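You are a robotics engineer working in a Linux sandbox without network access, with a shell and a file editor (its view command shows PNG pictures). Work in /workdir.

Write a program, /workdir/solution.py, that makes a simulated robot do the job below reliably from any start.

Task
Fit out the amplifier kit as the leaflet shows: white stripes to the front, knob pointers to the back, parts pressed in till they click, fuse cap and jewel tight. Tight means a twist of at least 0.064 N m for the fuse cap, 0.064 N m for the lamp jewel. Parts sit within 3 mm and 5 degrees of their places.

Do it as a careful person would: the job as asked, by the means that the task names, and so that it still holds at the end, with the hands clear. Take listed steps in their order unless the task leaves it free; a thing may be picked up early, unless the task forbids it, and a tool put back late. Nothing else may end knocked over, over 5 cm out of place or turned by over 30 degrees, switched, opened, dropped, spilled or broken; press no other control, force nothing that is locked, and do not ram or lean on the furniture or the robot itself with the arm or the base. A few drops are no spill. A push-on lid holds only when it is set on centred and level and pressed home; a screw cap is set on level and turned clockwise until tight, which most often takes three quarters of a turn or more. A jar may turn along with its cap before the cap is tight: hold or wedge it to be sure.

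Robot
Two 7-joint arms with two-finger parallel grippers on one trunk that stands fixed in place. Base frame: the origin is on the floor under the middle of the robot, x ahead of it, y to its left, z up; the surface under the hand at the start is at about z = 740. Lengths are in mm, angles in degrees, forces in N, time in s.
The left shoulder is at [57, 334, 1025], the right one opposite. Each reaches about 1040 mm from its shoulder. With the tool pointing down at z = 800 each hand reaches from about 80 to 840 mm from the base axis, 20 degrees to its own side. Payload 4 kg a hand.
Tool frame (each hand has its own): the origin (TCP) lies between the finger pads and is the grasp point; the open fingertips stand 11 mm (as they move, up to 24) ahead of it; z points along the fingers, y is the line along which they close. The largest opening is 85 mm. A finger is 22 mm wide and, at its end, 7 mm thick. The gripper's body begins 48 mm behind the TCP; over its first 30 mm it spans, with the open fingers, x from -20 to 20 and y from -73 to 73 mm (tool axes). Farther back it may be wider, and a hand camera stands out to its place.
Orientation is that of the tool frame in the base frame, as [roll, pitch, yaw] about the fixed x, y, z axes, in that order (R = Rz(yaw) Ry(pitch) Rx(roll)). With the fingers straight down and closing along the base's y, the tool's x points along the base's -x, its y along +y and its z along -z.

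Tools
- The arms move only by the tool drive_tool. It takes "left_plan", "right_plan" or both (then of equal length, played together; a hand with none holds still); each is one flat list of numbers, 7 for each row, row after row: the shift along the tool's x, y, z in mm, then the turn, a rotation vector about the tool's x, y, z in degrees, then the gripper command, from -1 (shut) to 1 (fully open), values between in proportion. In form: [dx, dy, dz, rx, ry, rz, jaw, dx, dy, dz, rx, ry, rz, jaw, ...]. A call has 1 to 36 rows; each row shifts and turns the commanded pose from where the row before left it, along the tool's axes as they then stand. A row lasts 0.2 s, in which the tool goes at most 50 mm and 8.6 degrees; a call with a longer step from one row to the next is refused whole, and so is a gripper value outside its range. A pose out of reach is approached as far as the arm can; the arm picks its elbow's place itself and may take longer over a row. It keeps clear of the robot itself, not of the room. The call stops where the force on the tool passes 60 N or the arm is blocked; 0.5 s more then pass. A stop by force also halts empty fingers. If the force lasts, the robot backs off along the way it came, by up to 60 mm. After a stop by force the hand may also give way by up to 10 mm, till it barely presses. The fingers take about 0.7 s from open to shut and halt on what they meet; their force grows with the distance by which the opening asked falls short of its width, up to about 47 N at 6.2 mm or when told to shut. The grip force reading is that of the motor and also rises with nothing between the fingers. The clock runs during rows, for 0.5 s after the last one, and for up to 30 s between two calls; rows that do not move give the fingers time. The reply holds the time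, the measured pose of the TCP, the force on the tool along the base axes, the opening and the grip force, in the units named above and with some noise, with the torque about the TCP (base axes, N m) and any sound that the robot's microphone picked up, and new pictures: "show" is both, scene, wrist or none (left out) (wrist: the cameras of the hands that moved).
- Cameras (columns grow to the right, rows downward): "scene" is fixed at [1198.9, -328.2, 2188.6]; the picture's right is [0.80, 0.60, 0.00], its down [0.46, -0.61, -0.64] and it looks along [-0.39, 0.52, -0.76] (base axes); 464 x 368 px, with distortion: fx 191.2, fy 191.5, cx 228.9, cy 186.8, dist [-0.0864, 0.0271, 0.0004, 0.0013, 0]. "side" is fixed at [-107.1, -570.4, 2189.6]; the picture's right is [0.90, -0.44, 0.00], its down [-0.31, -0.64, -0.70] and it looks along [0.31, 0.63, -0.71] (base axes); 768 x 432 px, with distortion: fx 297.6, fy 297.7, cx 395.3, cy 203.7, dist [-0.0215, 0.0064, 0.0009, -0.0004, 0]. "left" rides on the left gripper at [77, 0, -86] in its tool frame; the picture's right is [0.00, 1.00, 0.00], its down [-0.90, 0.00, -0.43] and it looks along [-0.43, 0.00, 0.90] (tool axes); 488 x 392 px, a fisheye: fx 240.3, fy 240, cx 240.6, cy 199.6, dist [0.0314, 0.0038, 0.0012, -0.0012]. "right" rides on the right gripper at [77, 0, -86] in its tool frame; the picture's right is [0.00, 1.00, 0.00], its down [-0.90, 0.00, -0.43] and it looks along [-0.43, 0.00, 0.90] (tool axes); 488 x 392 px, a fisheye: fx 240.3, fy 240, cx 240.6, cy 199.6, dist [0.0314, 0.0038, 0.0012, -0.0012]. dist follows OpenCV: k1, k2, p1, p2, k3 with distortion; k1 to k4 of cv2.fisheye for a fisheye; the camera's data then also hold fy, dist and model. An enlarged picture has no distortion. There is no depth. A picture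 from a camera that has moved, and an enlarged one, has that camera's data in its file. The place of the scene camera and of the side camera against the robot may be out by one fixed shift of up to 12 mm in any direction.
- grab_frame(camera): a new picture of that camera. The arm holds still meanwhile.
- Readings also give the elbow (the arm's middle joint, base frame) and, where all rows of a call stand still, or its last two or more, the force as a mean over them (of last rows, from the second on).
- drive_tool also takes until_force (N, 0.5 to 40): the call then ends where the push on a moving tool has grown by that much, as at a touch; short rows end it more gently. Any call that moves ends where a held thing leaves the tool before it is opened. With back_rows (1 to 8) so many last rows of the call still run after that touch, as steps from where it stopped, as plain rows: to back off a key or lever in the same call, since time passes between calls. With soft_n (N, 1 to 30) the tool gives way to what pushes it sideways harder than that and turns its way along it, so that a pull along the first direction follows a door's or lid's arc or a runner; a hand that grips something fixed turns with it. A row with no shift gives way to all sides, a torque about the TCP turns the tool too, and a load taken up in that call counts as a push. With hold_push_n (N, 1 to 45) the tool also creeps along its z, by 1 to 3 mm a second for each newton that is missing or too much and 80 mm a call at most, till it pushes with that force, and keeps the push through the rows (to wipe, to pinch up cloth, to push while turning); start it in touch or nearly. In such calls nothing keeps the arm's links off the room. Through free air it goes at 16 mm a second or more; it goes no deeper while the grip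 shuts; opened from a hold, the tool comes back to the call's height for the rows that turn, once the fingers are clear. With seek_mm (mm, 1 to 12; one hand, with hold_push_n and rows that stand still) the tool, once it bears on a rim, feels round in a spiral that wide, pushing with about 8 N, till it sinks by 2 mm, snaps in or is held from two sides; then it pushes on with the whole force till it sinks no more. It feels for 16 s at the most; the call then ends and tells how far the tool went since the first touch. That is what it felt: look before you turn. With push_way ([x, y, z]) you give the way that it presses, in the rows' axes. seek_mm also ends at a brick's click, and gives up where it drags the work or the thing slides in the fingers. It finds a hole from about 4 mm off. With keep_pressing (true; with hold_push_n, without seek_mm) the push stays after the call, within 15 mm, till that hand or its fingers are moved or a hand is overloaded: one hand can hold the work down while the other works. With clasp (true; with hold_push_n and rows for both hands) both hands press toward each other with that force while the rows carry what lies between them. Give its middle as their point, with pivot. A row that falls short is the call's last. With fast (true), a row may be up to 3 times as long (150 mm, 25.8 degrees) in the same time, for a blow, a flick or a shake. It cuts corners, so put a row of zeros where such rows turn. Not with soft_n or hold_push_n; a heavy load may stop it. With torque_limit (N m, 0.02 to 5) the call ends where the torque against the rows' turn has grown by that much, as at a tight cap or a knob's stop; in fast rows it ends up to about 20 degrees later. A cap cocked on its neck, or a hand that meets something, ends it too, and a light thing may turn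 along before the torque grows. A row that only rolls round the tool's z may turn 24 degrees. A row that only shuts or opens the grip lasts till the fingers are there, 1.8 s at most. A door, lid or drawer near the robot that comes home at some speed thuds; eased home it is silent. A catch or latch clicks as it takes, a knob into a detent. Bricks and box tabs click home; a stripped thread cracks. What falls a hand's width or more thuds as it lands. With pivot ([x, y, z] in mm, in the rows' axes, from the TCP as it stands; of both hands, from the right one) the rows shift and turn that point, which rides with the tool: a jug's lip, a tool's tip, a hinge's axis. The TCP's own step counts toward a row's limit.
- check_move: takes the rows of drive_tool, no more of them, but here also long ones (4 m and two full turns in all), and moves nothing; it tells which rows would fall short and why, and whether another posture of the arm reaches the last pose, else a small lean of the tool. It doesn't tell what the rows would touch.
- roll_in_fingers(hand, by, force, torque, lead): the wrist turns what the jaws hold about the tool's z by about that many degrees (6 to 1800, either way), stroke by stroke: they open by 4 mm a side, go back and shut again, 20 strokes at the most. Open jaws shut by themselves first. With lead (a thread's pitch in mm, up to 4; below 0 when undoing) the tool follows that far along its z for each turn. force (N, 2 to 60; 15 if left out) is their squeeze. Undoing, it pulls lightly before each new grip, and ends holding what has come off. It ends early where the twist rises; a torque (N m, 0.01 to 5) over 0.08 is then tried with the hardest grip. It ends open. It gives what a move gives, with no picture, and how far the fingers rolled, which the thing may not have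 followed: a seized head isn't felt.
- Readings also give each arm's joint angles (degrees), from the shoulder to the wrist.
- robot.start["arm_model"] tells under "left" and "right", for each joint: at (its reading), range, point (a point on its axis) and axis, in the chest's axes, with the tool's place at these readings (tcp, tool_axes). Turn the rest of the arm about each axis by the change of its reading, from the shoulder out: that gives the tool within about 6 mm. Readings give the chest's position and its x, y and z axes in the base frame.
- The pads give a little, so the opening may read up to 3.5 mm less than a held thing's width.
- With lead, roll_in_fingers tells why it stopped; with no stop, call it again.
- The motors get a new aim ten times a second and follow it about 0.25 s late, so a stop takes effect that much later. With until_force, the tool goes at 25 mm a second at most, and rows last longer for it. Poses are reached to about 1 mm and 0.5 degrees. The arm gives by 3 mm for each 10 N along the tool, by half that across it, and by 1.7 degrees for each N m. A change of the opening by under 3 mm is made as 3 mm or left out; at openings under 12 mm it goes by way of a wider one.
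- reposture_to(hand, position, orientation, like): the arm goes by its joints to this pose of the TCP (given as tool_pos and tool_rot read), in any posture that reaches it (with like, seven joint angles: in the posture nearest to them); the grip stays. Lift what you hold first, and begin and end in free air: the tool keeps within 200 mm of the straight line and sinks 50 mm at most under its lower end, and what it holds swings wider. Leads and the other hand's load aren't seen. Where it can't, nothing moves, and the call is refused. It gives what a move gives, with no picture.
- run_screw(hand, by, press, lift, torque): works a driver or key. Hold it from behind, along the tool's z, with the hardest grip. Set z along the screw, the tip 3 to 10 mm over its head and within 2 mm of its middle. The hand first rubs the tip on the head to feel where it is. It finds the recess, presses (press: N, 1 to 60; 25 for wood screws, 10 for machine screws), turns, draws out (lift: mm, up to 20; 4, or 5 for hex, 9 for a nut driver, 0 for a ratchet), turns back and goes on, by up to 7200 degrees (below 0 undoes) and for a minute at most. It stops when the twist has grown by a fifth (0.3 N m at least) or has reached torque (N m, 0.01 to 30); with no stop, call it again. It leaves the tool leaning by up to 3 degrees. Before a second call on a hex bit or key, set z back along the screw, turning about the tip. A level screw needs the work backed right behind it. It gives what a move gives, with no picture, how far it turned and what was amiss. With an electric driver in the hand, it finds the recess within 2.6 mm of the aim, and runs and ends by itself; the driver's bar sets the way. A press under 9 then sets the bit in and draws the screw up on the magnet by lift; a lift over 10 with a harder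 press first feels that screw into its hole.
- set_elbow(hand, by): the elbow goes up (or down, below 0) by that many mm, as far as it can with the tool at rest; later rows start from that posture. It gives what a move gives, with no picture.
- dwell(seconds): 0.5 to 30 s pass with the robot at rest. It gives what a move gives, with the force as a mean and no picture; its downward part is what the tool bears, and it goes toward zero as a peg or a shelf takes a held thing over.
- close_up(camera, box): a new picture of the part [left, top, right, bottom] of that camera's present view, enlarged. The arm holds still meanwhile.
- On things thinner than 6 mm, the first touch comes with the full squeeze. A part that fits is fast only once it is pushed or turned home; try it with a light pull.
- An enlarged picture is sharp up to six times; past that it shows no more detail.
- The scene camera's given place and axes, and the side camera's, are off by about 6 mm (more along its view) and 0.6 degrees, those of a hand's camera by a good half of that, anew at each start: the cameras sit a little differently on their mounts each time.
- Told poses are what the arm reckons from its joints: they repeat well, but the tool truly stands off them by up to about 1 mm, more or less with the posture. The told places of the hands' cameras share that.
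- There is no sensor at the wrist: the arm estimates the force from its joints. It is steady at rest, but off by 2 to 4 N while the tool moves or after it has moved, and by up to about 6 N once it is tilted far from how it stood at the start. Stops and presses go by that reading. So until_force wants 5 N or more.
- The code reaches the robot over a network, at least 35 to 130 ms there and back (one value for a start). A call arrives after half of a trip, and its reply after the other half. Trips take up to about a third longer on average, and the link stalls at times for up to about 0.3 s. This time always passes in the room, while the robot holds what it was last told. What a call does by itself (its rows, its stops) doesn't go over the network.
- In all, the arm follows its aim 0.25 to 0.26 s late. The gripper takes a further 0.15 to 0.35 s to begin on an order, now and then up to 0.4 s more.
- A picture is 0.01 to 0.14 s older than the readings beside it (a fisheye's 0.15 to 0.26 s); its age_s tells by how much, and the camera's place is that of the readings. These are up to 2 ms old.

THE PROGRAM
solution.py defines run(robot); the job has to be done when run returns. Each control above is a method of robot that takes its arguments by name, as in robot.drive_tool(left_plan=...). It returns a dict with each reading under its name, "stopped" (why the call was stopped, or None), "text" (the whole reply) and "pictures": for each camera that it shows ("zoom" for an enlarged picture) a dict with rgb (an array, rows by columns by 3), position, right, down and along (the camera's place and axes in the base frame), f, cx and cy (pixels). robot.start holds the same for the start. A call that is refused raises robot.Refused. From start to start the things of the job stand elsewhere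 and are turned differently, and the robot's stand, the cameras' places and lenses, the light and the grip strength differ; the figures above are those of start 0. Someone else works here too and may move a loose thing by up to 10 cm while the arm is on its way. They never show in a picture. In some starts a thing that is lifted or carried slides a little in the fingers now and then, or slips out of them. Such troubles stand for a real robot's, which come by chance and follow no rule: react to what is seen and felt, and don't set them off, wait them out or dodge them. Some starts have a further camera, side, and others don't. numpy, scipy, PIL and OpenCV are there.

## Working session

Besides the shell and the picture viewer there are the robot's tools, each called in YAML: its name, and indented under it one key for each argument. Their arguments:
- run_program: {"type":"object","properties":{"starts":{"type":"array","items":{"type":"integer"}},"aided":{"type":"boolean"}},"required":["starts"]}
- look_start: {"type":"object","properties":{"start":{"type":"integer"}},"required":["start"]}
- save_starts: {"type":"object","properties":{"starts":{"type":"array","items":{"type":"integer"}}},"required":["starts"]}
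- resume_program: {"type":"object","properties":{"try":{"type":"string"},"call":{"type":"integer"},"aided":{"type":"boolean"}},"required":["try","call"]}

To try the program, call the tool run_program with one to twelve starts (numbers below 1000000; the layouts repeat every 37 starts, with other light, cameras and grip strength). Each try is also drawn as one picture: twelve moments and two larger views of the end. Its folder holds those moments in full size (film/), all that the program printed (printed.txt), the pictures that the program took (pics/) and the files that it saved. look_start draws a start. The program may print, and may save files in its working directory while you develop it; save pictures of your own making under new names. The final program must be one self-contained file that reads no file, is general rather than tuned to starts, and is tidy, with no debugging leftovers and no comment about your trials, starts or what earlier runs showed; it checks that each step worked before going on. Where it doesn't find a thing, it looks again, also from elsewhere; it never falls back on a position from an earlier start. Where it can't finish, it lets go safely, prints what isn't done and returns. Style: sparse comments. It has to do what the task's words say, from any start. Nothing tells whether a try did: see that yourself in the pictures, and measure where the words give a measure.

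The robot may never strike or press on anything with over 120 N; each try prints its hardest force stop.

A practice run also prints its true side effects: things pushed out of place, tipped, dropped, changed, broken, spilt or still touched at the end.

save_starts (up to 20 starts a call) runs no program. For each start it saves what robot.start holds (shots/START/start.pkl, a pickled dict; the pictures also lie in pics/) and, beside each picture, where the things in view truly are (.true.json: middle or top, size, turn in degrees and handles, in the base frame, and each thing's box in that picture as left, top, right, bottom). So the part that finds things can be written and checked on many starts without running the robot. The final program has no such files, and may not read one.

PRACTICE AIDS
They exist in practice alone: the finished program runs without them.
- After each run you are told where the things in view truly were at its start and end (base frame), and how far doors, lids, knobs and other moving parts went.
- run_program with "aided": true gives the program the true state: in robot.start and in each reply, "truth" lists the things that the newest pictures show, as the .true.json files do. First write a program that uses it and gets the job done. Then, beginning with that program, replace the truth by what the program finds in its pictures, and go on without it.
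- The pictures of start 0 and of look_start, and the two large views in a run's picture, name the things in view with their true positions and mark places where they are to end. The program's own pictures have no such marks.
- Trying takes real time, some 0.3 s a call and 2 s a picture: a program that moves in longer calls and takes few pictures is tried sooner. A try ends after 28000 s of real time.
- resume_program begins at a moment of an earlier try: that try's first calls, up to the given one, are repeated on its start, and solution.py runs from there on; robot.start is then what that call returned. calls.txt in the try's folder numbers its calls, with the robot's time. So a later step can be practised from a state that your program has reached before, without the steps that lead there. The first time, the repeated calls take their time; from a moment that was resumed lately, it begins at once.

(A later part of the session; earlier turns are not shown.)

```bash
cd /workdir && cat src/c_find.py
```

```text
# ---------------------------------------------------------------- finding things

@dataclass
class Frame:
    """Where the chassis or a board stands; its origin is at height 0."""
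    origin: np.ndarray
    yaw: float

    def at(self, x, y, z):
        return self.origin + rot(UP, self.yaw) @ (x, y, z)

    def covers(self, points, half):
        return (abs((points - self.origin) @ rot(UP, self.yaw))[..., :2] < half).all(-1)


def best_of(name, views, foot, axis, shifts, spread):
    """For each pose, its best score and the foot that gave it."""
    n = 10000 // len(shifts)
    scores = np.concatenate([agreement(name, views, foot[i:i + n], axis[i:i + n], shifts, spread)
                             for i in range(0, len(foot), n)])
    return scores.max(1), foot + shifts[scores.argmax(1)]


def refine(name, views, foot, axis, steps, turn=0., pitch=0., rise=0.):
    """Coarse-to-fine search round a pose; `turn` and `pitch` are degrees, `rise` mm, for each mm of step."""
    half = KINDS[name].length / 2 if name in KINDS else 0
    level = unit(np.cross(axis, UP)) if abs(axis[2]) < 0.9 else heading(0.)
    score = 0
    for step in steps:
        around, five = step * np.arange(-3, 4), step * np.arange(-2, 3)
        turns = grid(five * turn if turn else [0], five * pitch if pitch else [0])
        axes = rot(unit(np.cross(level, axis)), turns[:, 0]) @ rot(level, turns[:, 1]) @ axis
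        feet = foot + half * (axis - axes)
        scores, feet = best_of(name, views, feet, axes, grid(around, around, five * rise if rise else [0]), step)
        k = scores.argmax()
        score, foot, axis = scores[k], feet[k], axes[k]
    return score, foot, axis


def refit(name, views, frame, steps=(4, 2, 1, 0.4)):
    score, origin, axis = refine(name, views, frame.origin, heading(frame.yaw), steps, turn=0.5)
    return score, Frame(origin, bearing(axis))


def find_frames(name, views, width, period):
    """The likeliest places of the chassis or a board, as (score, frame), the best first."""
    poses = grid(np.arange(430, 751, 80), np.arange(-width, width + 1, 80), [0], np.arange(0, period, 5))
    around = np.arange(-36, 40, 8)
    scores, feet = best_of(name, views, poses[:, :3], heading(poses[:, 3]), grid(around, around, [0]), 4.5)
    found = []
    for _ in range(8):
        k = scores.argmax()
        found.append(refit(name, views, Frame(feet[k], poses[k, 3]), (3, 1.5, 0.6)))
        scores[(np.linalg.norm(feet - feet[k], axis=1) < 30) & (abs(wrap(poses[:, 3] - poses[k, 3])) < 90)] = 0
    return sorted(found, key=lambda fit: -fit[0])


def holes_of(block):
    return np.array([block.at(x, y, BLOCK_TOP - SPIGOT) for x, y in PITCH * grid((-1, 0, 1), (-1, 0, 1))])


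def find_boards(views):
    """The tray, known by its rim, and the block, known by the valves in it, with the lower of their scores."""
    def filled(frame):
        scores = [best_of(name, views, holes_of(frame), np.tile(UP, (9, 1)), grid((-2, 0, 2), (-2, 0, 2), [0]), 1)[0]
                  for name in KINDS if KINDS[name].plug]
        return np.sort(np.max(scores, 0))[-5:].mean()
    found = find_frames('block', views, 560, 90)
    score, tray = max((refit('tray', views, frame, (2, 1, 0.5)) for _, frame in found), key=lambda fit: fit[0])
    blocks = [((score + filled(frame)) / 2 * (np.linalg.norm(frame.origin - tray.origin) > 180), frame)
              for score, frame in found]
    other, block = max(blocks, key=lambda fit: fit[0])
    return min(score, other), block, tray


FINE = 0.25


def dots(angles, radius, size, inner, outer):
    g = np.arange(-outer, outer + FINE / 2, FINE)
    x, y = np.meshgrid(g, g)
    distance = np.min([np.hypot(x - a, y - b) for a, b, _ in radius * heading(angles)], 0)
    mask = (np.hypot(x, y) > inner) & (np.hypot(x, y) < outer) & ~((abs(x) < 3) & (y < 0) & (y > -7.5))
    return ramp(distance, size + 0.4, size - 0.4).astype(np.float32), mask.astype(np.float32)


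PIN_HOLES, DIAL = dots(np.arange(22.5, 360, 45), 8.73, 1.7, 6, 11.5), dots(np.arange(-45, 226, 27), 16.4, 1.1, 14, 19)
LANDMARKS = [(x, y, SOCKET_TOP) for x, y in SOCKETS] + [(x, y, DECK) for _, x, y in STEPS[-1]]


def sightings(view, chassis, reach):
    """The sockets and dials that the picture shows within `reach` of their places, as (landmark, point)."""
    found = []
    for landmark in LANDMARKS:
        (template, mask), sign = (PIN_HOLES, -1) if landmark[2] == SOCKET_TOP else (DIAL, 1)
        middle = chassis.at(*landmark)
        if not view.sees(middle + 16 * heading(np.arange(0., 360, 45))).all():
            continue
        patch = view.plan(middle, len(template) // 2 * FINE + reach, FINE, chassis.yaw)[..., 0].astype(np.float32)
        match = np.nan_to_num(sign * cv2.matchTemplate(patch, template, cv2.TM_CCOEFF_NORMED, mask=mask), posinf=0)
        j, i = np.unravel_index(match.argmax(), match.shape)
        if 0.62 < match[j, i] <= 1 and min(i, j) > 0 and max(i, j) < len(match) - 1:
            x, y = ((k + 0.5 * (a - c) / (a - 2 * b + c - 1e-9)) * FINE - reach
                    for k, (a, b, c) in ((i, match[j, i - 1:i + 2]), (j, match[j - 1:j + 2, i])))
            found.append((landmark, chassis.at(landmark[0] + x, landmark[1] + y, landmark[2])))
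    return found


def adjust(views, chassis, reach, cameras=()):
    """Fits the chassis, and those cameras and their arms, to the landmarks; also tells how many were seen."""
    seen = [(view, [(mark, view.project(point)) for mark, point in sightings(view, chassis, reach)]) for view in views]
    seen = [(view, *map(np.array, zip(*marks))) for view, marks in seen if marks]
    count = sum(len(marks) for _, marks, _ in seen)
    if count < 3:
        return chassis, count

    def misses(x):
        for camera, values in zip(cameras, x[3:].reshape(-1, 8)):
            camera.fix, camera.offset = values[:6].copy(), np.r_[values[6:], 0]
        for view in views:
            view.correct()
        out = [x[3:] * np.tile([0.05, 0.05, 0.05, 0.4, 0.4, 0.4, 0.15, 0.15], len(cameras))]
        for view, marks, pixels in seen:
            points = np.r_[x[:2], 0] + marks @ rot(UP, x[2]).T
            size = np.linalg.norm(points - view.eye, axis=1, keepdims=True) / view.f
            out.append(((view.project(points) - pixels) * size).ravel())
        return np.concatenate(out)
    x = np.concatenate([chassis.origin[:2], [chassis.yaw], *(np.r_[c.fix, c.offset[:2]] for c in cameras)])
    x = least_squares(misses, x, loss='soft_l1', f_scale=reach / 10).x
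    misses(x)
    return Frame(np.r_[x[:2], 0], x[2]), count


@dataclass(eq=False)
class Part:
    name: str
    foot: np.ndarray            # middle of its lower end
    axis: np.ndarray
    mark: np.ndarray = None     # the way its stripe faces; for a knob, away from its pointer
    home: tuple = None          # the place on the chassis at which it sits
    fast: bool = False          # pressed or screwed home
    score: float = 0.           # how well pictures bore its pose out; 0 while that is in doubt
    failures: tuple = ()        # tool poses at which a grip on it did not work

    @property
    def kind(self):
        return KINDS[self.name]

    @property
    def upright(self):
        return self.axis[2] > 0.9

    @property
    def lying(self):
        return abs(self.axis[2]) < 0.9

    @property
    def middle(self):
        return self.foot + self.axis * self.kind.length / 2

    @property
    def top(self):
        return self.foot + self.axis * self.kind.length

    @property
    def frame(self):
        """Its axes: toward its mark if that is known, else upward or ahead; sideways; along it."""
        x = self.mark if self.mark is not None else UP if self.lying else heading(0.)
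        y = unit(np.cross(self.axis, x))
        return np.stack([np.cross(y, self.axis), y, self.axis], 1)

    def moved(self, p, R):
        return replace(self, foot=p + R @ self.foot, axis=R @ self.axis, mark=R @ self.frame[:, 0])

    def obstacles(self):
        if not self.upright and not self.lying:
            return reversed_part(self).obstacles()
        if self.upright:
            steps = [(self.kind.walls[-1][3], self.kind.length)]
            steps += [(r0, z1 if r1 == r0 else (z0 + z1) / 2) for z0, r0, z1, r1, _ in self.kind.walls
                      if r0 > steps[0][0] + 0.5]
            return [(*(self.foot + z * self.axis)[:2], 0, 0, 0, r, self.foot[2] + z) for r, z in steps]
        top = self.middle[2] + abs(self.axis[2]) * self.kind.length / 2 + self.kind.radius
        return [(*self.middle[:2], bearing(self.axis), self.kind.length / 2, self.kind.radius, 0, top)]

    def overlaps(self, other):
        if self.upright and other.home and COVERS.get(self.name) == other.name:
            return False
        a, b = (p.foot + np.outer(np.linspace(0.2, 0.8, 5) * p.kind.length, p.axis) for p in (self, other))
        return np.linalg.norm(a[:, None] - b, axis=-1).min() < 0.8 * (self.kind.radius + other.kind.radius)


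def laid(name, point, yaw):
    """The part lying on a level surface, with its middle over the point."""
    height, slope = KINDS[name].rest
    axis = unit(heading(yaw) + slope * UP)
    return Part(name, point + height * UP - axis * KINDS[name].length / 2, axis)


def score_of(part, views):
    return agreement(part.name, views, part.foot[None], part.axis[None], np.zeros((1, 3)), 0.5)[0, 0]


def fitted(part, views, steps, free=False):
    """The part where the pictures show it, scored; if `free`, its height and slope are sought too."""
    turn = 2.5 * part.lying
    _, foot, axis = refine(part.name, views, part.foot, part.axis, steps, turn, turn * free, free)
    part = replace(part, foot=foot, axis=axis)
    return replace(part, score=score_of(part, views))


def reversed_part(part):
    return replace(part, foot=part.top, axis=-part.axis)


def looks_like_top(part, view):
    """Above 0 if the part's upper end looks like a top: the shield's is a light plate with a hole, the cap's plain."""
    circle, logs = heading(np.arange(0., 360, 10)), view.logs(12)
    shifts = grid([0], np.arange(-2, 2.1, 0.5), np.arange(-4, 4.1, 0.25))
    inner, outer, plate = (view.sample(part.top + (shifts[:, None] + radius * circle) @ part.frame.T, logs)
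                           for radius in (7, 9, 12.5))
    ring = np.percentile(np.linalg.norm(outer - inner, axis=-1), 25, axis=1).max()
    if part.name == 'cap':
        return 0.22 - ring
    return max(ring - 0.15, 0) + np.median(plate.mean(-1)) - np.median(logs.mean(-1)) + 0.4


def centroid(values, weights, cut):
    weights = np.maximum(weights - cut * weights.max(-1, keepdims=True), 0) + 1e-9
    return weights @ values / weights.sum(-1)


def centred(part, view):
    """The plug, shifted across the line of sight till the edges of its base lie evenly on either side."""
    low, radius, high = part.kind.walls[0][:3]
    side, across = unit(np.cross(part.axis, view.eye - part.foot)), np.arange(-radius - 5, radius + 5.05, 0.1)
    strip = part.foot + np.arange(low - 20, high - 2, 0.5)[:, None, None] * part.axis + across[:, None] * side
    edges = np.linalg.norm(np.gradient(view.sample(strip, view.logs(12)), axis=1), axis=-1)
    edges = (edges * ramp(abs(across), radius - 12, radius - 10)).astype(np.float32)
    match = cv2.matchTemplate(np.pad(edges, ((0, 0), (60, 60))), edges[:, ::-1].copy(), cv2.TM_CCORR)[0]
    return replace(part, foot=part.foot + side * centroid(np.linspace(-3, 3, 121), match - match.min(), 0.7))


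def read_mark(part, view):
    """The contrast of the part's stripe or pointer in the picture, and the way that its mark then faces."""
    part, angles = centred(part, view) if part.kind.plug else part, np.arange(0., 360, 0.5)
    out, round_it = heading(angles) @ part.frame.T, heading(angles + 90) @ part.frame.T
    blue = cv2.GaussianBlur(np.log(view.rgb[..., 2] + np.float32(12)), (0, 0), 0.7)
    if part.kind.plug:
        low, radius, high = part.kind.walls[0][:3]
        line = part.foot + np.linspace(low + 2, high - 2, 9)[:, None, None] * part.axis + (radius + 0.4) * out
        shown, half = out @ unit(np.cross(part.axis, np.cross(view.eye - part.foot, part.axis))) > 0.4, 1.5
    else:
        line = part.top - np.linspace(4, 9, 9)[:, None, None] * out
        shown, half, blue = True, 1., -blue
    left, *middle, right = (view.sample(line + k * half * round_it, blue) for k in (-2.2, -0.5, 0, 0.5, 2.2))
    contrast = np.median(np.mean(middle, 0) - np.maximum(left, right), 0) * shown * view.sees(line[4], 3)
    k = contrast.argmax()
    mark = unit(centroid(out, contrast * (abs(wrap(angles - angles[k])) < 15), 0.4))
    if part.name == 'knob':
        radii, across = np.arange(1.5, 8.1, 0.25), np.arange(-5, 5.05, 0.1)
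        bar = np.interp(abs(across[30:-30]), (0, 0.8, 1.4, 2), (1, 1, -1.3, -1.3)).astype(np.float32)
        for _ in range(2):
            side = np.cross(part.axis, mark)
            strip = view.sample(part.top - radii[:, None, None] * mark + across[:, None] * side, blue)
            middles = centroid(across[20:-20], cv2.matchTemplate(strip, bar[None] - bar.mean(), cv2.TM_CCORR), 0.5)
            mark = unit(mark - theilslopes(middles, radii)[0] * side)
    return contrast[k], mark


def marks_seen(part, views):
    """Plain readings of the part's mark, as (degrees by which a stripe was seen from aside, mark), the best first."""
    readings = [(view, *read_mark(part, view)) for view in views]
    return sorted(((abs(wrap(bearing(mark) - bearing(view.eye - part.foot))) if part.kind.plug else -contrast, mark)
                   for view, contrast, mark in readings if contrast > 0.28), key=lambda reading: reading[0])


def clear_mark(part, views, within):
    return next((mark for aside, mark in marks_seen(part, views) if aside < within), None)


class Bench:
    """What is known of the things on the table."""

    def __init__(self):
        self.chassis = self.block = self.tray = self.stand = None
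        self.back = 740.
        self.parts = []

    def at(self, place):
        return next((part for part in self.parts if part.home == place), None)

    def target(self, place):
        name, x, y = place
        return Part(name, self.chassis.at(x, y, KINDS[name].seat), UP, heading(self.chassis.yaw - 90), place, score=1)

    def follow(self, name, frame, least):
        """Takes the chassis or a board, with what is on it, to be at the frame if that is `least` or more away."""
        was = getattr(self, name)
        turn = wrap(frame.yaw - was.yaw) if name == 'chassis' else (frame.yaw - was.yaw + 45) % 90 - 45
        R = rot(UP, turn)
        shift = frame.origin - R @ was.origin
        if np.linalg.norm(frame.origin - was.origin) + abs(turn) * 2 < least:
            return False
        for part in self.parts:
            if was.covers(part.middle, HALVES[name]):
                part.foot, part.axis = shift + R @ part.foot, R @ part.axis
                part.mark = None if part.mark is None else R @ part.mark
        if name == 'tray':
            self.stand = Frame(shift + R @ self.stand.origin, self.stand.yaw + turn)
        setattr(self, name, Frame(frame.origin, was.yaw + turn))
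        return True

    def level(self, points):
        return np.select([getattr(self, name).covers(points, half) for name, half in HALVES.items()],
                         [DECK, BLOCK_TOP, TRAY_FLOOR], TABLE)

    def depth(self, goal):
        """How far a part sinks from the rim of that place."""
        if goal.home:
            return goal.kind.rim - goal.kind.seat
        in_hole = self.stand.covers(goal.foot, 12) or goal.foot[2] < self.level(goal.foot) - 6
        return SPIGOT * (goal.upright and in_hole)

    def obstacles(self, but=None):
        """Rows of (x, y, yaw, half length, half width, corner radius, top); the leaflet slopes up behind the kit."""
        rows = [(self.back + 500 + 20 * k, 0, 0, 500, 2000, 0, TABLE + 35 * (k + 1)) for k in range(9)]
        if self.tray is None:
            return rows + [(0, 0, 0, 2000, 2000, 0, 870)]
        rows.append((0, 0, 0, 2000, 2000, 0, TABLE))
        boxes = [(self.chassis, 0, 0, 200, 100, 0, DECK), (self.block, 0, 0, BOARD, BOARD, 0, BLOCK_TOP),
                 (self.tray, 0, 0, BOARD, BOARD, 0, TRAY_FLOOR)]
        for s in (-1, 1):
            boxes += [(self.chassis, s * 160, 70, 36, 27, 0, 858), (self.chassis, s * 162, -70, 0, 0, 8, 812),
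                      (self.tray, s * (BOARD - RIM / 2), 0, RIM / 2, BOARD, 0, TRAY_RIM),
                      (self.tray, 0, s * (BOARD - RIM / 2), BOARD, RIM / 2, 0, TRAY_RIM)]
        boxes += [(self.chassis, x, y, 0, 0, 16 if z > DECK else 3, SOCKET_TOP) for x, y, z in LANDMARKS]
        if self.stand is not None:
            boxes.append((self.stand, 0, 0, 12, 12, 0, STAND_TOP))
        rows += [(*frame.at(x, y, 0)[:2], frame.yaw, *size) for frame, x, y, *size in boxes]
        return rows + [row for part in self.parts if part is not but for row in part.obstacles()]

    def mark_back(self):
        """Notes how far back the kit reaches."""
        corners = [getattr(self, name).at(*corner, 0)[0]
                   for name, half in HALVES.items() for corner in half * grid((-1, 1), (-1, 1))]
        ends = [max(part.foot[0], 2 * part.middle[0] - part.foot[0]) + part.kind.radius for part in self.parts]
        self.back = max(self.back, max(corners) + 25, *np.add(ends, 5))

    def guesses(self, name, views, middle, half, lying, count):
        """The best matches for a part that stands or lies within `half` of the middle, on whatever is there."""
        kind = KINDS[name]
        tiles = middle * (1, 1, 0) + grid(*(np.arange(-h, h + 1, 32) for h in np.broadcast_to(half, 2)), [0])
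        tiles = tiles[tiles[:, 0] < self.back + 48]
        levels = self.level(tiles[:, None] + grid((-15, 15), (-15, 15), [0]))
        spots = np.unique((tiles[:, None] + levels[..., None] * UP).reshape(-1, 3), axis=0)
        if not len(spots):
            return []
        axes = heading(np.arange(0., 360, 15)) if lying else UP[None]
        axis, foot = np.tile(axes, (len(spots), 1)), np.repeat(spots, len(axes), 0)
        level = foot[:, 2].copy()
        if lying:
            foot = foot + UP * kind.radius - axis * kind.length / 2
        elif kind.plug:
            foot[level == BLOCK_TOP] -= SPIGOT * UP
        step = 4 if lying and name != 'fuse' else 2
        around = np.arange(step / 2 - 16, 16, step)
        scores, feet = best_of(name, views, foot, axis, grid(around, around, [0]), 0.55 * step)
        middles = feet + axis * kind.length / 2
        scores[self.level(middles) != level] = 0
        found = []
        while len(found) < count and scores.max() > 0.15:
            k = scores.argmax()
            score, foot, way = refine(name, views, feet[k], axis[k], (1.5, 0.6), turn=3 * lying, pitch=1.5 * lying)
            found.append(Part(name, foot, way, score=score))
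            scores[(np.linalg.norm(middles - middles[k], axis=1) < 20) & (axis @ axis[k] > -0.5)] = 0
        return found

    def settled(self, guess, views):
        """The pose and score of a guessed part, from close pictures of it."""
        name, steps = guess.name, (3, 1.5, 0.6, 0.3)
        starts = [guess if guess.upright else reversed_part(guess)]
        if starts[0].foot[2] > self.level(guess.middle) + 4 and not guess.home:
            starts.append(Part(name, np.r_[guess.middle[:2], self.level(guess.middle)], UP))
        if guess.lying:
            starts = [laid(name, np.r_[part.middle[:2], self.level(part.middle)], bearing(part.axis) + turn)
                      for part in [guess] + self.guesses(name, views, guess.middle, 16, True, 1) for turn in (0, 180)]
        fits = [(fitted(start, views, steps), 0) for start in starts]
        for start in starts:    # it may rest on something
            fit = fitted(start, views, steps, True)
            if fit.middle[2] > start.middle[2] + 4:
                fits.append((fit, 0.15))
        part = max(fits, key=lambda fit: fit[0].score - fit[1])[0]
        if part.lying:    # a long straight edge fits as well further along
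            part.score -= 0.5 * max(score_of(replace(part, foot=part.foot + k * part.kind.length * part.axis), views)
                                    for k in (-0.7, 0.7))
        return replace(part, mark=None, failures=guess.failures)

    def in_holes(self, name, views):
        places = holes_of(self.block) if KINDS[name].plug else [self.stand.at(0, 0, TRAY_FLOOR)] * (name == 'fuse')
        fits = [refine(name, views, place, UP, (0.6, 0.3)) for place in places]
        return [Part(name, foot, UP, score=score) for score, foot, _ in fits]

    def find_stand(self, views):
        """The fuse's little block stands in a corner of the tray."""
        fits = [refit('stand', views, Frame(self.tray.at(x, y, 0), self.tray.yaw), (1.5, 0.5))
                for x, y in PITCH * grid((-1, 1), (-1, 1))]
        self.stand = max(fits, key=lambda fit: fit[0])[1]

    def missing(self):
        return [name for name, kind in KINDS.items() if sum(p.name == name for p in self.parts) < kind.count]

    def admit(self, guesses, least):
        for part in sorted(guesses, key=lambda p: -p.score):
            if part.score >= least and part.name in self.missing() and not any(map(part.overlaps, self.parts)):
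                part.home = next((place for place in PLACES if place[0] == part.name and part.upright
                                  and np.linalg.norm(part.foot - self.target(place).foot) < 6), None)
                part.fast = part.fast and bool(part.home)
                self.parts.append(part)

    def candidates(self, names, views, middle, half, count):
        found = [part for name in names for part in self.in_holes(name, views)]
        found += [part for name in names for lying in (False, True)
                  for part in self.guesses(name, views, middle, half, lying, count)]
        return sorted(found, key=lambda part: -part.score)
```

```bash
cd /workdir && cat src/d_arm.py src/e_plan.py
```

```text
# ---------------------------------------------------------------- the arms

SHOULDER, UPPER_ARM, FOREARM, WRIST, REACH = np.array([60., 332., 1025.]), 420.8, 314.4, 309.5, 728.
JOINT_LIMITS = np.array([175, 126, 175, 145, 175, 117, 175])
SLIDE = 18.    # room left under a held part, which may slide in the fingers
CAMERA, ACROSS, DOWN = np.array([77., 0., -86.]), np.array([0., 1., 0.]), np.diag([1., -1., -1.])


def attitude(yaw, lean):
    """The tool pointing down with its camera toward `yaw`, then leant by a level rotation vector."""
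    return Rotation.from_rotvec(lean, degrees=True).as_matrix() @ rot(UP, yaw) @ DOWN


def yaw_and_lean(R):
    lean = unit(np.cross(-UP, R[:, 2])) * np.degrees(np.arccos(np.clip(-R[2, 2], -1, 1)))
    return bearing(rot(lean, -1) @ R[:, 0]), lean


def joints(side, p, R, swivel=30.):
    """Joint angles for tool poses, and how far the wrist is from the shoulder."""
    mirror = np.array([1., side, 1.])
    R = R * mirror[:, None] * mirror
    to_wrist = p * mirror - WRIST * R[:, :, 2] - SHOULDER
    far = np.linalg.norm(to_wrist, axis=1)
    u, length = unit(to_wrist), np.clip(far, 120, 734)[:, None]
    v = unit(UP - u * u[:, 2:])
    k = (UPPER_ARM ** 2 - FOREARM ** 2 + length ** 2) / (2 * length)
    elbow = k * u + np.sqrt(UPPER_ARM ** 2 - k ** 2) * (heading(swivel)[0] * v + heading(swivel)[1] * np.cross(v, u))
    q, frame = [], np.eye(3)
    for link in (unit(elbow), unit(length * u - elbow), R[:, :, 2]):
        local = (link[:, None] @ frame)[:, 0]
        q += [bearing(local), np.degrees(np.arccos(np.clip(local[:, 2], -1, 1)))]
        frame = frame @ rot(UP, q[-2]) @ rot(ACROSS, q[-1])
    return np.stack([-q[0], *q[1:], bearing((-R[:, None, :, 0] @ frame)[:, 0])], 1), far


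def penalty(x, least, enough):
    return np.where(x < least, np.inf, ramp(x, enough, least) ** 2)


def strain(side, p, R):
    """The cost of holding tool poses: infinite out of reach, small well within it."""
    q, far = joints(side, p, R)
    room = (JOINT_LIMITS - abs(q)).min(1)
    return (8 * penalty(REACH - far, 0, 30) + 15 * penalty(room, 6, 25) + 15 * penalty(far, 300, 400)
            + 15 * penalty(q[:, 5], 12, 30))


def within_reach(side, p, R):
    """The poses, drawn level toward the shoulder where they are too far from it."""
    to_wrist = p - WRIST * R[:, :, 2] - SHOULDER * (1, side, 1)
    spare = np.sqrt(np.maximum(REACH ** 2 - to_wrist[:, 2] ** 2, 1)) - np.hypot(*to_wrist.T[:2])
    return p + np.minimum(spare, 0)[:, None] * unit(to_wrist * (1, 1, 0))


def fingertip(width):
    return np.interp(width, (0, 20, 40, 60, 85), (24, 24.2, 22.9, 19, 11))


def hand_shape(width, play=0.):
    """The gripper, opened by `play` beyond that width, as balls (x, y, z, radius) in the tool frame."""
    h, tip = (width + play) / 2, fingertip(width)
    finger = np.vstack([
        grid(np.linspace(-11, 11, 5), (h, h + 7), [tip], [0]), grid((-11, 11), (h, h + 7), tip - np.r_[6, 13, 24], [0]),
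        grid((-7, 0, 7), [h + 13], tip - np.r_[7, 20, 33], [0]), grid((-7, 7), (h + 10, h + 23), [tip - 46], [7.5]),
        grid((-12, 12), [h / 2 + 6], [-42], [7]), grid((-7, 7), [h / 2 + 40], [-45], [8]),
        grid((-13, 13), (10, 22), [-55], [7]), grid((-8, 8), (12, 34, 56), [-68], [13]),
        [(-40, 9, -92, 14), (58, 25, -150, 28)]])
    body = np.vstack([grid([0], [0], np.arange(-125, -350, -45), [48]), [(86, 0, -98, 21), (55, 0, -105, 20)]])
    return np.vstack([finger, finger * (1, -1, 1, 1), body])


def distances(balls, p, R, obstacles, margin):
    """For each obstacle near the balls at those poses: their distances beside it and above it, and their radii."""
    x, y, z = (p[:, :, None] + R @ balls[:, :3].T).astype(np.float32).transpose(1, 0, 2)
    size = balls[:, 3].astype(np.float32)
    low, bounds = (z - size).min(0), np.array([(x - size).min(), (y - size).min(), (x + size).max(), (y + size).max()])
    for cx, cy, yaw, hx, hy, radius, top in np.asarray(obstacles, np.float32):
        near, reach = low < top + margin, np.hypot(hx, hy) + radius + margin
        if near.any() and bounds[0] - reach < cx < bounds[2] + reach and bounds[1] - reach < cy < bounds[3] + reach:
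            c, s, _ = heading(yaw)
            u, v = x[:, near] - cx, y[:, near] - cy
            beside = np.hypot(np.maximum(abs(c * u + s * v) - hx, 0), np.maximum(abs(c * v - s * u) - hy, 0)) - radius
            yield np.maximum(beside, 0), z[:, near] - top, size[near]


def crowding(balls, p, R, obstacles, least=1., enough=9.):
    """The cost of coming straight down to the poses: infinite where something is in the way."""
    cost = np.zeros(len(p))
    for beside, above, size in distances(balls, p, R, obstacles, enough):
        cost += penalty((np.hypot(beside, np.maximum(above, 0)) - size).min(1), least, enough) ** 2
    return 30 * cost


def headroom(balls, p, R, obstacles, margin):
    """How far the poses have to rise to pass over everything."""
    return max([0.] + [np.where(beside - size < margin, margin + size - above, 0).max()
                       for beside, above, size in distances(balls, p, R, obstacles, margin)])


def has_sunk(before, gap, depth):
    """Whether a part's heights over its seat show that it has gone from the rim to the bottom."""
    return 0.6 * depth < before - gap < depth + 2


class Trouble(Exception):
    """A step did not go as planned."""


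class Hand:
    def __init__(self, job, index):
        self.job, self.robot, self.index = job, job.robot, index
        self.name, self.side = (('left', 1), ('right', -1))[index]
        self.lens, self.camera = self.robot.start['pictures'][self.name], Camera()
        self.opening = float(self.reading('grip_width'))
        self.held = None            # the part between the fingers, in the tool frame
        self.pulling = False        # it is drawing that part off its seat
        self.drift = np.zeros(3)    # how far from its aim it felt the sockets with the shields
        self.misses = []            # (point, how far from it this hand's camera saw the landmark there)

    def reading(self, key):
        return np.array(self.job.reply[f'{self.name}_{key}'], float)

    @property
    def p(self):
        return self.reading('tool_pos') + self.camera.offset

    @property
    def R(self):
        return Rotation.from_euler('xyz', self.reading('tool_rot'), degrees=True).as_matrix()

    @property
    def width(self):
        return float(self.reading('grip_width'))

    @property
    def shape(self):
        balls = hand_shape(max(self.width, self.opening))
        if self.held:
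            radius, length = self.held.kind.radius, self.held.kind.length
            centres = self.held.foot + np.linspace(0.6 * radius, length - 0.6 * radius, 8)[:, None] * self.held.axis
            centres = np.vstack([centres, centres[::7] + (0, 0, SLIDE)])
            balls = np.vstack([balls, np.c_[centres, np.full(10, radius)]])
        return balls

    @property
    def carried(self):
        return self.held.moved(self.p, self.R)

    def distance(self, part):
        gaps = distances(self.shape, self.p[None], self.R[None], part.obstacles(), 1000)
        return min((np.hypot(beside, np.maximum(above, 0)) - size).min() for beside, above, size in gaps)

    def closed_on(self, part):
        return 2 * min(wall[1] for wall in part.kind.walls) - 3.5 < self.width < 2 * part.kind.radius + 2.5

    def pose_for(self, goal):
        """The tool pose that brings the held part there."""
        R = goal.frame @ self.held.frame.T
        return goal.foot - R @ self.held.foot, R

    def rows(self, poses, stride=45., swing=8., start=None):
        """Rows that lead from the start, or the present pose, through the poses."""
        (p, R), rows = start or (self.p, self.R), []
        for p1, R1 in poses:
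            turn = Rotation.from_matrix(R.T @ R1).as_rotvec(degrees=True)
            roll = np.linalg.norm(np.r_[p1 - p, turn[:2]]) < 1e-6
            n = int(max(np.linalg.norm(p1 - p) / stride, np.linalg.norm(turn) / (23 if roll else swing))) + 1
            rows += [np.r_[(p1 - p) / n @ R @ rot(turn, i / n), turn / n] for i in range(n)]
            p, R = p1, R1
        return rows

    def plan(self, rows):
        jaw = np.clip(self.opening / 42.5 - 1, -1, 1)
        return {f'{self.name}_plan': [round(float(x), 5) for row in rows for x in (*row, jaw)]}

    def drive(self, rows, still=0, **options):
        """Plays the rows; tells why they were cut short, if they were."""
        rows = list(rows) + [np.zeros(6)] * still
        for i in range(0, len(rows), 36):
            self.job.note(self.robot.drive_tool(**self.plan(rows[i:i + 36]), **options))
            if self.job.reply['stopped']:
                break
        return self.job.reply['stopped']

    def move(self, p, R=None, stride=45., still=2, **options):
        return self.drive(self.rows([(p, self.R if R is None else R)], stride), still, **options)

    def is_at(self, p, R, within):
        return np.linalg.norm(self.p - p) < within and np.linalg.norm(self.R - R) < 0.018 * within

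    def settle(self, p, R, stride=45.):
        for _ in range(2):
            if self.move(p, R, stride):
                raise Trouble(f"the {self.name} hand was stopped: {self.job.reply['stopped']}")
            if self.is_at(p, R, 1.2):
                return
        if not self.is_at(p, R, 3):
            raise Trouble(f'the {self.name} hand falls short of its pose')

    def grip(self, opening):
        self.opening = opening
        self.drive([], 2)

    def push(self, force, **options):
        """Presses straight down with that force; the push stays till a lighter one eases it."""
        return self.drive([], 8, hold_push_n=force, push_way=(-UP @ self.R).tolist(), **options)

    def seek(self, spiral):
        """Feels round under a light push till the held part sinks."""
        self.push(10, seek_mm=spiral)
        self.push(4)

    def is_hemmed_in(self):
        """Whether the held part, lifted a little, is stopped on every side."""
        ends, ring = [], 3.5 * heading(np.array([0., 180, 90, 270]))
        for step in np.diff([0 * UP, 4 * UP, *(ring + 4 * UP), 4 * UP, 0 * UP], axis=0):
            self.drive([np.r_[step @ self.R, 0, 0, 0]], 3)
            ends.append(self.p)
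        self.job.log('  hemmed', np.ptp(ends, axis=0))
        return np.ptp(ends, axis=0)[:2].max() < 4.5

    def touch_down(self, p, R, stride):
        return self.move(p, R, stride, 0, until_force=8)

    def peck(self, p, R, depth):
        """Sets the held shield down lightly, each time where its socket most likely is; tells whether it sank."""
        shifts = grid(*[np.arange(-4, 4.1, 0.25)] * 2, [0])
        odds, before = np.exp(-(shifts ** 2).sum(1) / 4), np.inf
        for _ in range(20):
            gap = self.p[2] - p[2]
            if gap < depth - 2 or has_sunk(before, gap, depth):
                self.drift += 0.7 * (self.p - p) * (1, 1, 0)
                return True
            far, on_valve = np.linalg.norm((p + shifts - self.p)[:, :2], axis=1), gap > 1.8 * depth
            odds *= 0.02 + (ramp(far, 1.2, 2.6) if on_valve else ramp(far, 0, 1.1) * ramp(far, 3.2, 1.8))
            aim, before = p + shifts[odds.argmax()], gap
            self.drive(self.rows([(self.p + 23 * UP, self.R), (aim + (gap + 23) * UP, R)], 6), 1)
            self.touch_down(aim - 10 * UP, R, 2.5)
        return False

    def lift_off(self, height):
        """Raises the held part gently; tells whether it came."""
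        start = self.p
        if self.move(start + height * UP, None, 2.5, 0, until_force=9) and self.p[2] < start[2] + 2.5:
            self.push(4)
            return False
        self.move(start + height * UP)
        return True

    def rise(self, obstacles):
        """Draws slowly straight up till the hand and its load are clear of everything."""
        for _ in range(3):
            p, R = self.p[None], self.R[None]
            lift = headroom(self.shape, p, R, obstacles, 16)
            line = within_reach(self.side, np.linspace(p[0], p[0] + lift * UP, int(lift / 15) + 2), R)
            if lift > 4:
                self.pass_through([(point, R[0]) for point in line[1:]])

    def route(self, p, R, obstacles, margin):
        """The better of the two ways round to a pose, as level waypoints above everything."""
        (yaw0, lean0), (yaw1, lean1), routes = yaw_and_lean(self.R), yaw_and_lean(R), []
        short = wrap(yaw1 - yaw0)
        for turn in (short, short - np.copysign(360, short)):
            n = int(max(np.linalg.norm(p - self.p) / 44, np.hypot(turn, np.linalg.norm(lean1 - lean0)) / 7.8)) + 2
            t = np.linspace(0, 1, n)[:, None]
            ps, Rs = self.p + t * (p - self.p), attitude(yaw0 + t[:, 0] * turn, lean0 + t * (lean1 - lean0))
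            ps[:, 2] = max(p[2], self.p[2])
            for _ in range(2):
                ps[:, 2] += headroom(self.shape, within_reach(self.side, ps, Rs), Rs, obstacles, margin)
            ps = within_reach(self.side, ps, Rs)
            q, _ = joints(self.side, ps, Rs)
            routes.append((1e3 * (abs(np.diff(q[:, 6])).max() > 180) + n + ps[0, 2] / 20, ps, Rs))
        return min(routes, key=lambda route: route[0])[1:]

    def travel(self, p, R, obstacles):
        """Up, across and straight down to the pose."""
        self.rise(obstacles)
        ps, Rs = self.route(p, R, obstacles, 22)
        up, down = (np.linspace(a, (*a[:2], ps[0, 2]), int((ps[0, 2] - a[2]) / 45) + 2) for a in (self.p, p))
        up, down = ([(a, b) for a in within_reach(self.side, line, b[None])[1:]]
                    for line, b in ((up, self.R), (down[::-1], R)))
        poses = up + list(zip(ps, Rs)) + down[:-1] + [(p, R)]
        poses.insert(len(up) + len(ps), (ps[-1], R))
        if not self.can_follow(poses):
            self.pass_through(up)
            ps, _ = self.route(p, R, obstacles, 75)
            self.pass_through([(ps[0], self.R)])
            self.reposture(ps[-1], R)
            poses = [(ps[-1], R)] + down[:-1] + [(p, R)]
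        self.pass_through(poses)
        if not self.is_at(p, R, 2):
            self.settle(p, R)

    def can_follow(self, poses):
        rows = self.rows(poses[::-len(poses) // 30][::-1], 4000, 180)
        return 'fall short' not in self.robot.check_move(**self.plan(rows))['text']

    def pass_through(self, poses, still=2, start=None):
        if self.drive(self.rows(poses, 49, 8.5, start), still):
            raise Trouble(f"the {self.name} hand was stopped: {self.job.reply['stopped']}")

    def reposture(self, p, R):
        like = joints(self.side, p[None], R[None])[0][0]
        try:
            self.job.note(self.robot.reposture_to(
                hand=self.name, position=(p - self.camera.offset).tolist(), like=like.tolist(),
                orientation=Rotation.from_matrix(R).as_euler('xyz', degrees=True).tolist()))
        except self.robot.Refused as refusal:
            raise Trouble(f'the {self.name} arm cannot get there: {refusal}')

    def pixel(self, points):
        """Where points of the tool frame lie in the hand camera's fisheye picture."""
        c = (points - CAMERA) @ np.array([[0, 1, 0], [-0.903, 0, -0.429], [-0.429, 0, 0.903]]).T
        angle = np.arctan2(np.hypot(c[..., 0], c[..., 1]), c[..., 2])[..., None]
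        radius = self.lens['f'] * angle * (1 + self.lens['dist'][0] * angle ** 2)
        return (self.lens['cx'], self.lens['cy']) + radius * unit(c[..., :2])

    def shoot(self, box):
        rows, columns = self.lens['rgb'].shape[:2]
        box = np.clip(box, 0, (columns - 1, rows - 1) * 2).astype(int).tolist()
        return View(self.robot.close_up(camera=self.name, box=box)['pictures']['zoom'], self.camera)

    def look(self, point, size):
        """An enlarged picture of the space `size` mm across round the point."""
        local = (point - self.p) @ self.R
        half = np.clip(self.lens['f'] * np.arctan(size / 2 / np.linalg.norm(local - CAMERA)), 40, 160)
        middle = np.clip(self.pixel(local), half, np.array(self.lens['rgb'].shape[1::-1]) - 1 - half)
        return self.shoot(np.r_[middle - half, middle + half])

    def look_wide(self):
        """An enlarged picture of all that the fingers leave free."""
        u, v = self.pixel(np.array([0, 0, fingertip(self.width) + 12]))
        return self.shoot((u - v / 2 - 10, 0, u + v / 2 + 10, v + 20))


# ---------------------------------------------------------------- choosing grips

SPINS = np.arange(0., 360, 5)
SPIN_SUMS = np.add.outer(np.arange(len(SPINS)), np.arange(len(SPINS))) % len(SPINS)
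PLAY, REGRIP = 8., 14.


def holds_for(kind, upright, shallow=False):
    """Rows of (tilt against the part's axis, reach of the fingertips past it, height on the part, cost)."""
    tilts, heights, depths = range(-40, 41, 4), kind.grips[:1], (20, 9)
    if not upright:
        tilts, heights = [s * t for s in (-1, 1) for t in range(30, 121, 6)], kind.grips
        depths = kind.radius * np.array((0.15, 0, -0.15, -0.3) if shallow else (0.6, 0.45, 0.3))
    rows = set()
    for tilt, height in product(tilts, heights):
        c, s, _ = heading(abs(tilt))
        lowest = kind.lowest if upright or not kind.plug else SPIGOT + 2
        room = min((height - lowest - 11 * s) / max(c, 0.01), 56 - (kind.length - height) * c - kind.radius * s)
        for depth in {min(depth, room) for depth in depths}:
            if depth >= min(2.5 if upright else 4, *depths):
                cost = 0.3 * abs(tilt) * upright + abs(height - kind.grips[0]) / 6 + 9 * np.exp(-depth / 6)
                rows.add((tilt, depth, height, cost))
                if upright and kind.short and s > 0.2:    # the same with the part 5 mm off the middle of the pads
                    rows.add((tilt, depth + 5 * c / s, height + 5 / s, cost + 3))
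    return np.array(sorted(rows))


def tool_poses(part, holds, spins):
    """The tool's poses on the part, by hold and spin about the part's axis."""
    depth, height = holds.T[1:3, :, None, None]
    R = part.frame @ rot(UP, spins) @ DOWN @ rot(ACROSS, -holds[:, 0])[:, None]
    return part.foot + height * part.axis + (depth - fingertip(part.kind.width)) * R[..., 2], R


def grip_costs(part, holds, obstacles):
    """The cost of having a hand on the part, by hand, hold and spin."""
    p, R = tool_poses(part, holds, SPINS)
    costs, chosen = np.full((2, *p.shape[:2]), np.inf, np.float32), R[..., 2, 2] < -0.3
    p, R = p[chosen], R[chosen]
    above = p + (60 if part.kind.short and part.upright else 90) * UP
    reach = np.array([strain(side, p, R) + 0.3 * strain(side, above, R) for side in (1, -1)])
    able = np.isfinite(reach).any(0)
    if able.any():
        reach[:, able] += crowding(hand_shape(part.kind.width, PLAY), p[able], R[able], obstacles)
    for failed_p, failed_R in part.failures:
        reach += 40 * ramp(np.linalg.norm(p - failed_p, axis=1) + 40 * np.linalg.norm(R - failed_R, axis=(1, 2)), 20, 4)
    costs[:, chosen] = reach
    return costs


@dataclass
class Leg:
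    """One carry: which hand holds which part how, and the pose that it is brought to."""
    cost: float
    part: Part = None
    goal: Part = None
    hand: int = 0
    hold: np.ndarray = None
    spin: float = 0.
    dragged: bool = False


class Carries:
    """The ways of taking hold of a part where it is."""

    def __init__(self, part, obstacles, shallow=False):
        holds = holds_for(part.kind, part.upright, shallow)
        costs = grip_costs(part, holds, obstacles) + holds[:, 3:].astype(np.float32)
        best = np.argsort(costs.min((0, 2)))[:80]
        self.part, self.obstacles, self.holds, self.costs = part, obstacles, holds[best], costs[:, best]

    def totals(self, goal):
        """The costs of carries to the goal, by hand, hold, turn of the part about its axis, and spin."""
        end = grip_costs(goal, self.holds, self.obstacles)
        if goal.home:    # from the front, the camera sees stripe and dials
            end += ramp(abs(wrap(SPINS)), 15, 45) * (5 if goal.kind.plug else 1.5)
        return self.costs[:, :, None] + end[:, :, SPIN_SUMS]

    def leg(self, goal, extra):
        """The cheapest carry to the goal, with an extra cost for each turn."""
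        totals = self.totals(goal) + np.reshape(extra, (-1, 1)).astype(np.float32)
        hand, hold, turn, spin = np.unravel_index(totals.argmin(), totals.shape)
        goal = replace(goal, mark=rot(goal.axis, SPINS[turn]) @ goal.frame[:, 0])
        return Leg(totals[hand, hold, turn, spin], self.part, goal, int(hand), self.holds[hold], SPINS[spin])


def cheapest(legs):
    return min([Leg(np.inf), *legs], key=lambda leg: leg.cost)


def free_spots(bench, part, near, count):
    """Clear places on the mat in front of the kit, the nearest first."""
    spots = grid(np.arange(320, 601, 40), np.arange(-540, 541, 45), [TABLE + 3])
    spots = spots[np.isfinite(crowding(np.array([[0, 0, 76, 75.]]), spots, np.eye(3),
                                       [row[:6] + (900,) for row in bench.obstacles(part) if row[6] > TABLE]))]
    picked = []
    for spot in sorted(spots - 3 * UP, key=lambda spot: np.linalg.norm(spot - near)):
        if len(picked) < count and all(np.linalg.norm(spot - other) > 110 for other in picked):
            picked.append(spot)
    return picked


def stops_for(bench, part, near):
    """Places where the part can stand for a while."""
    if part.kind.plug:
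        stops = [Part(part.name, hole, UP) for hole in holes_of(bench.block)]
        return [stop for stop in stops if not any(stop.overlaps(other) for other in bench.parts if other is not part)]
    if part.name == 'fuse':
        return [Part('fuse', bench.stand.at(0, 0, TRAY_FLOOR), UP)]
    return [Part(part.name, spot, UP) for spot in free_spots(bench, part, near, 5)]


def plan_leg(bench, part, target):
    """The next carry on the part's cheapest way home: straight there, or by way of stops for a new grip."""
    carries, legs, stops = Carries(part, bench.obstacles(part)), [], []
    if part.upright or part.name == 'fuse':
        legs.append(carries.leg(target, np.where(part.kind.keyed * SPINS > 0, np.inf, 0)))
        if legs[0].cost < REGRIP + 8:
            return legs[0]
    for stop in stops_for(bench, part, (part.foot + target.foot) / 2):
        onward = Carries(stop, carries.obstacles).totals(target).min((0, 1, 3))
        onward = np.roll(onward[::-1], 1) if part.kind.keyed and part.upright else onward.min()
        stops.append((stop, REGRIP + np.minimum(onward, 150)))
    legs += [carries.leg(*stop) for stop in stops]
    if not part.upright and cheapest(legs).cost > 4 * REGRIP:
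        for spot, yaw in product(free_spots(bench, part, np.r_[430, 0.7 * part.foot[1], TABLE], 1), range(0, 360, 45)):
            rest = Carries(laid(part.name, spot, yaw), carries.obstacles)
            legs.append(carries.leg(rest.part, 2.5 * REGRIP + cheapest(rest.leg(*stop) for stop in stops).cost))
    if part.lying and cheapest(legs).cost > 6 * REGRIP and not in_the_open(bench, part):
        legs += plan_drags(bench, part)
    return cheapest(legs)


def in_the_open(bench, part):
    return any(np.linalg.norm((spot - part.middle)[:2]) < 25 for spot in free_spots(bench, part, part.middle, 1))


def plan_drags(bench, part):
    """Short shifts of a lying part, by a shallow grip, to where a firm one has room."""
    obstacles, legs = bench.obstacles(part), []
    shallow, firm = Carries(part, obstacles, True), holds_for(part.kind, False)[::5]
    body = np.c_[np.outer(np.linspace(0.1, 0.9, 6) * part.kind.length, part.axis), np.full(6, 0.85 * part.kind.radius)]
    walls = [row for row in obstacles if row[6] > bench.level(part.middle)]
    for way in heading(bearing(part.axis) + np.arange(0., 360, 30)):
        path = [replace(part, foot=part.foot + way * far) for far in (12, 24, 36)]
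        if np.isfinite(crowding(body, np.array([step.foot for step in path]), np.eye(3), walls)).all():
            totals = shallow.costs + np.max([grip_costs(step, shallow.holds, obstacles) for step in path], 0) / 2
            hand, hold, spin = np.unravel_index(totals.argmin(), totals.shape)
            onward = (grip_costs(path[-1], firm, obstacles) + firm[:, 3:]).min()
            legs.append(Leg(4 * REGRIP + totals.min() / 2 + min(onward, 100), part, path[-1], int(hand),
                            shallow.holds[hold], SPINS[spin], True))
    return legs


def plan_room(bench, part):
    """A carry that takes the nearest loose neighbour out of the part's way."""
    def apart(other):
        return np.linalg.norm((other.middle - part.middle)[:2])
    for other in sorted(bench.parts, key=apart):
        if other is not part and other.upright and not other.home and apart(other) < 110:
            carries = Carries(other, bench.obstacles(other))
            leg = cheapest(carries.leg(stop, 0) for stop in stops_for(bench, other, other.foot) if apart(stop) > 110)
            if leg.part:
                return leg
    return Leg(np.inf)


def plan_strokes(bench, part, ranges, facing=False):
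    """The hand, hold, first spin and range of spins that turn the part in its place most easily."""
    holds = holds_for(part.kind, True)
    costs = grip_costs(part, holds, bench.obstacles(part)) + holds[:, 3:] + facing * ramp(abs(wrap(SPINS)), 15, 60) * 8
    best = (np.inf,)
    for steps in np.array(ranges) // 5:
        worst = costs[:, :, SPIN_SUMS[:steps + 1]].max(2) + 200 / steps
        hand, hold, spin = np.unravel_index(worst.argmin(), worst.shape)
        best = min(best, (worst[hand, hold, spin], int(hand), hold, SPINS[spin] + SPINS[steps], SPINS[steps]))
    if not np.isfinite(best[0]):
        raise Trouble(f'no hand can turn the {part.name}')
    return best[1], holds[best[2]], best[3], best[4]
```

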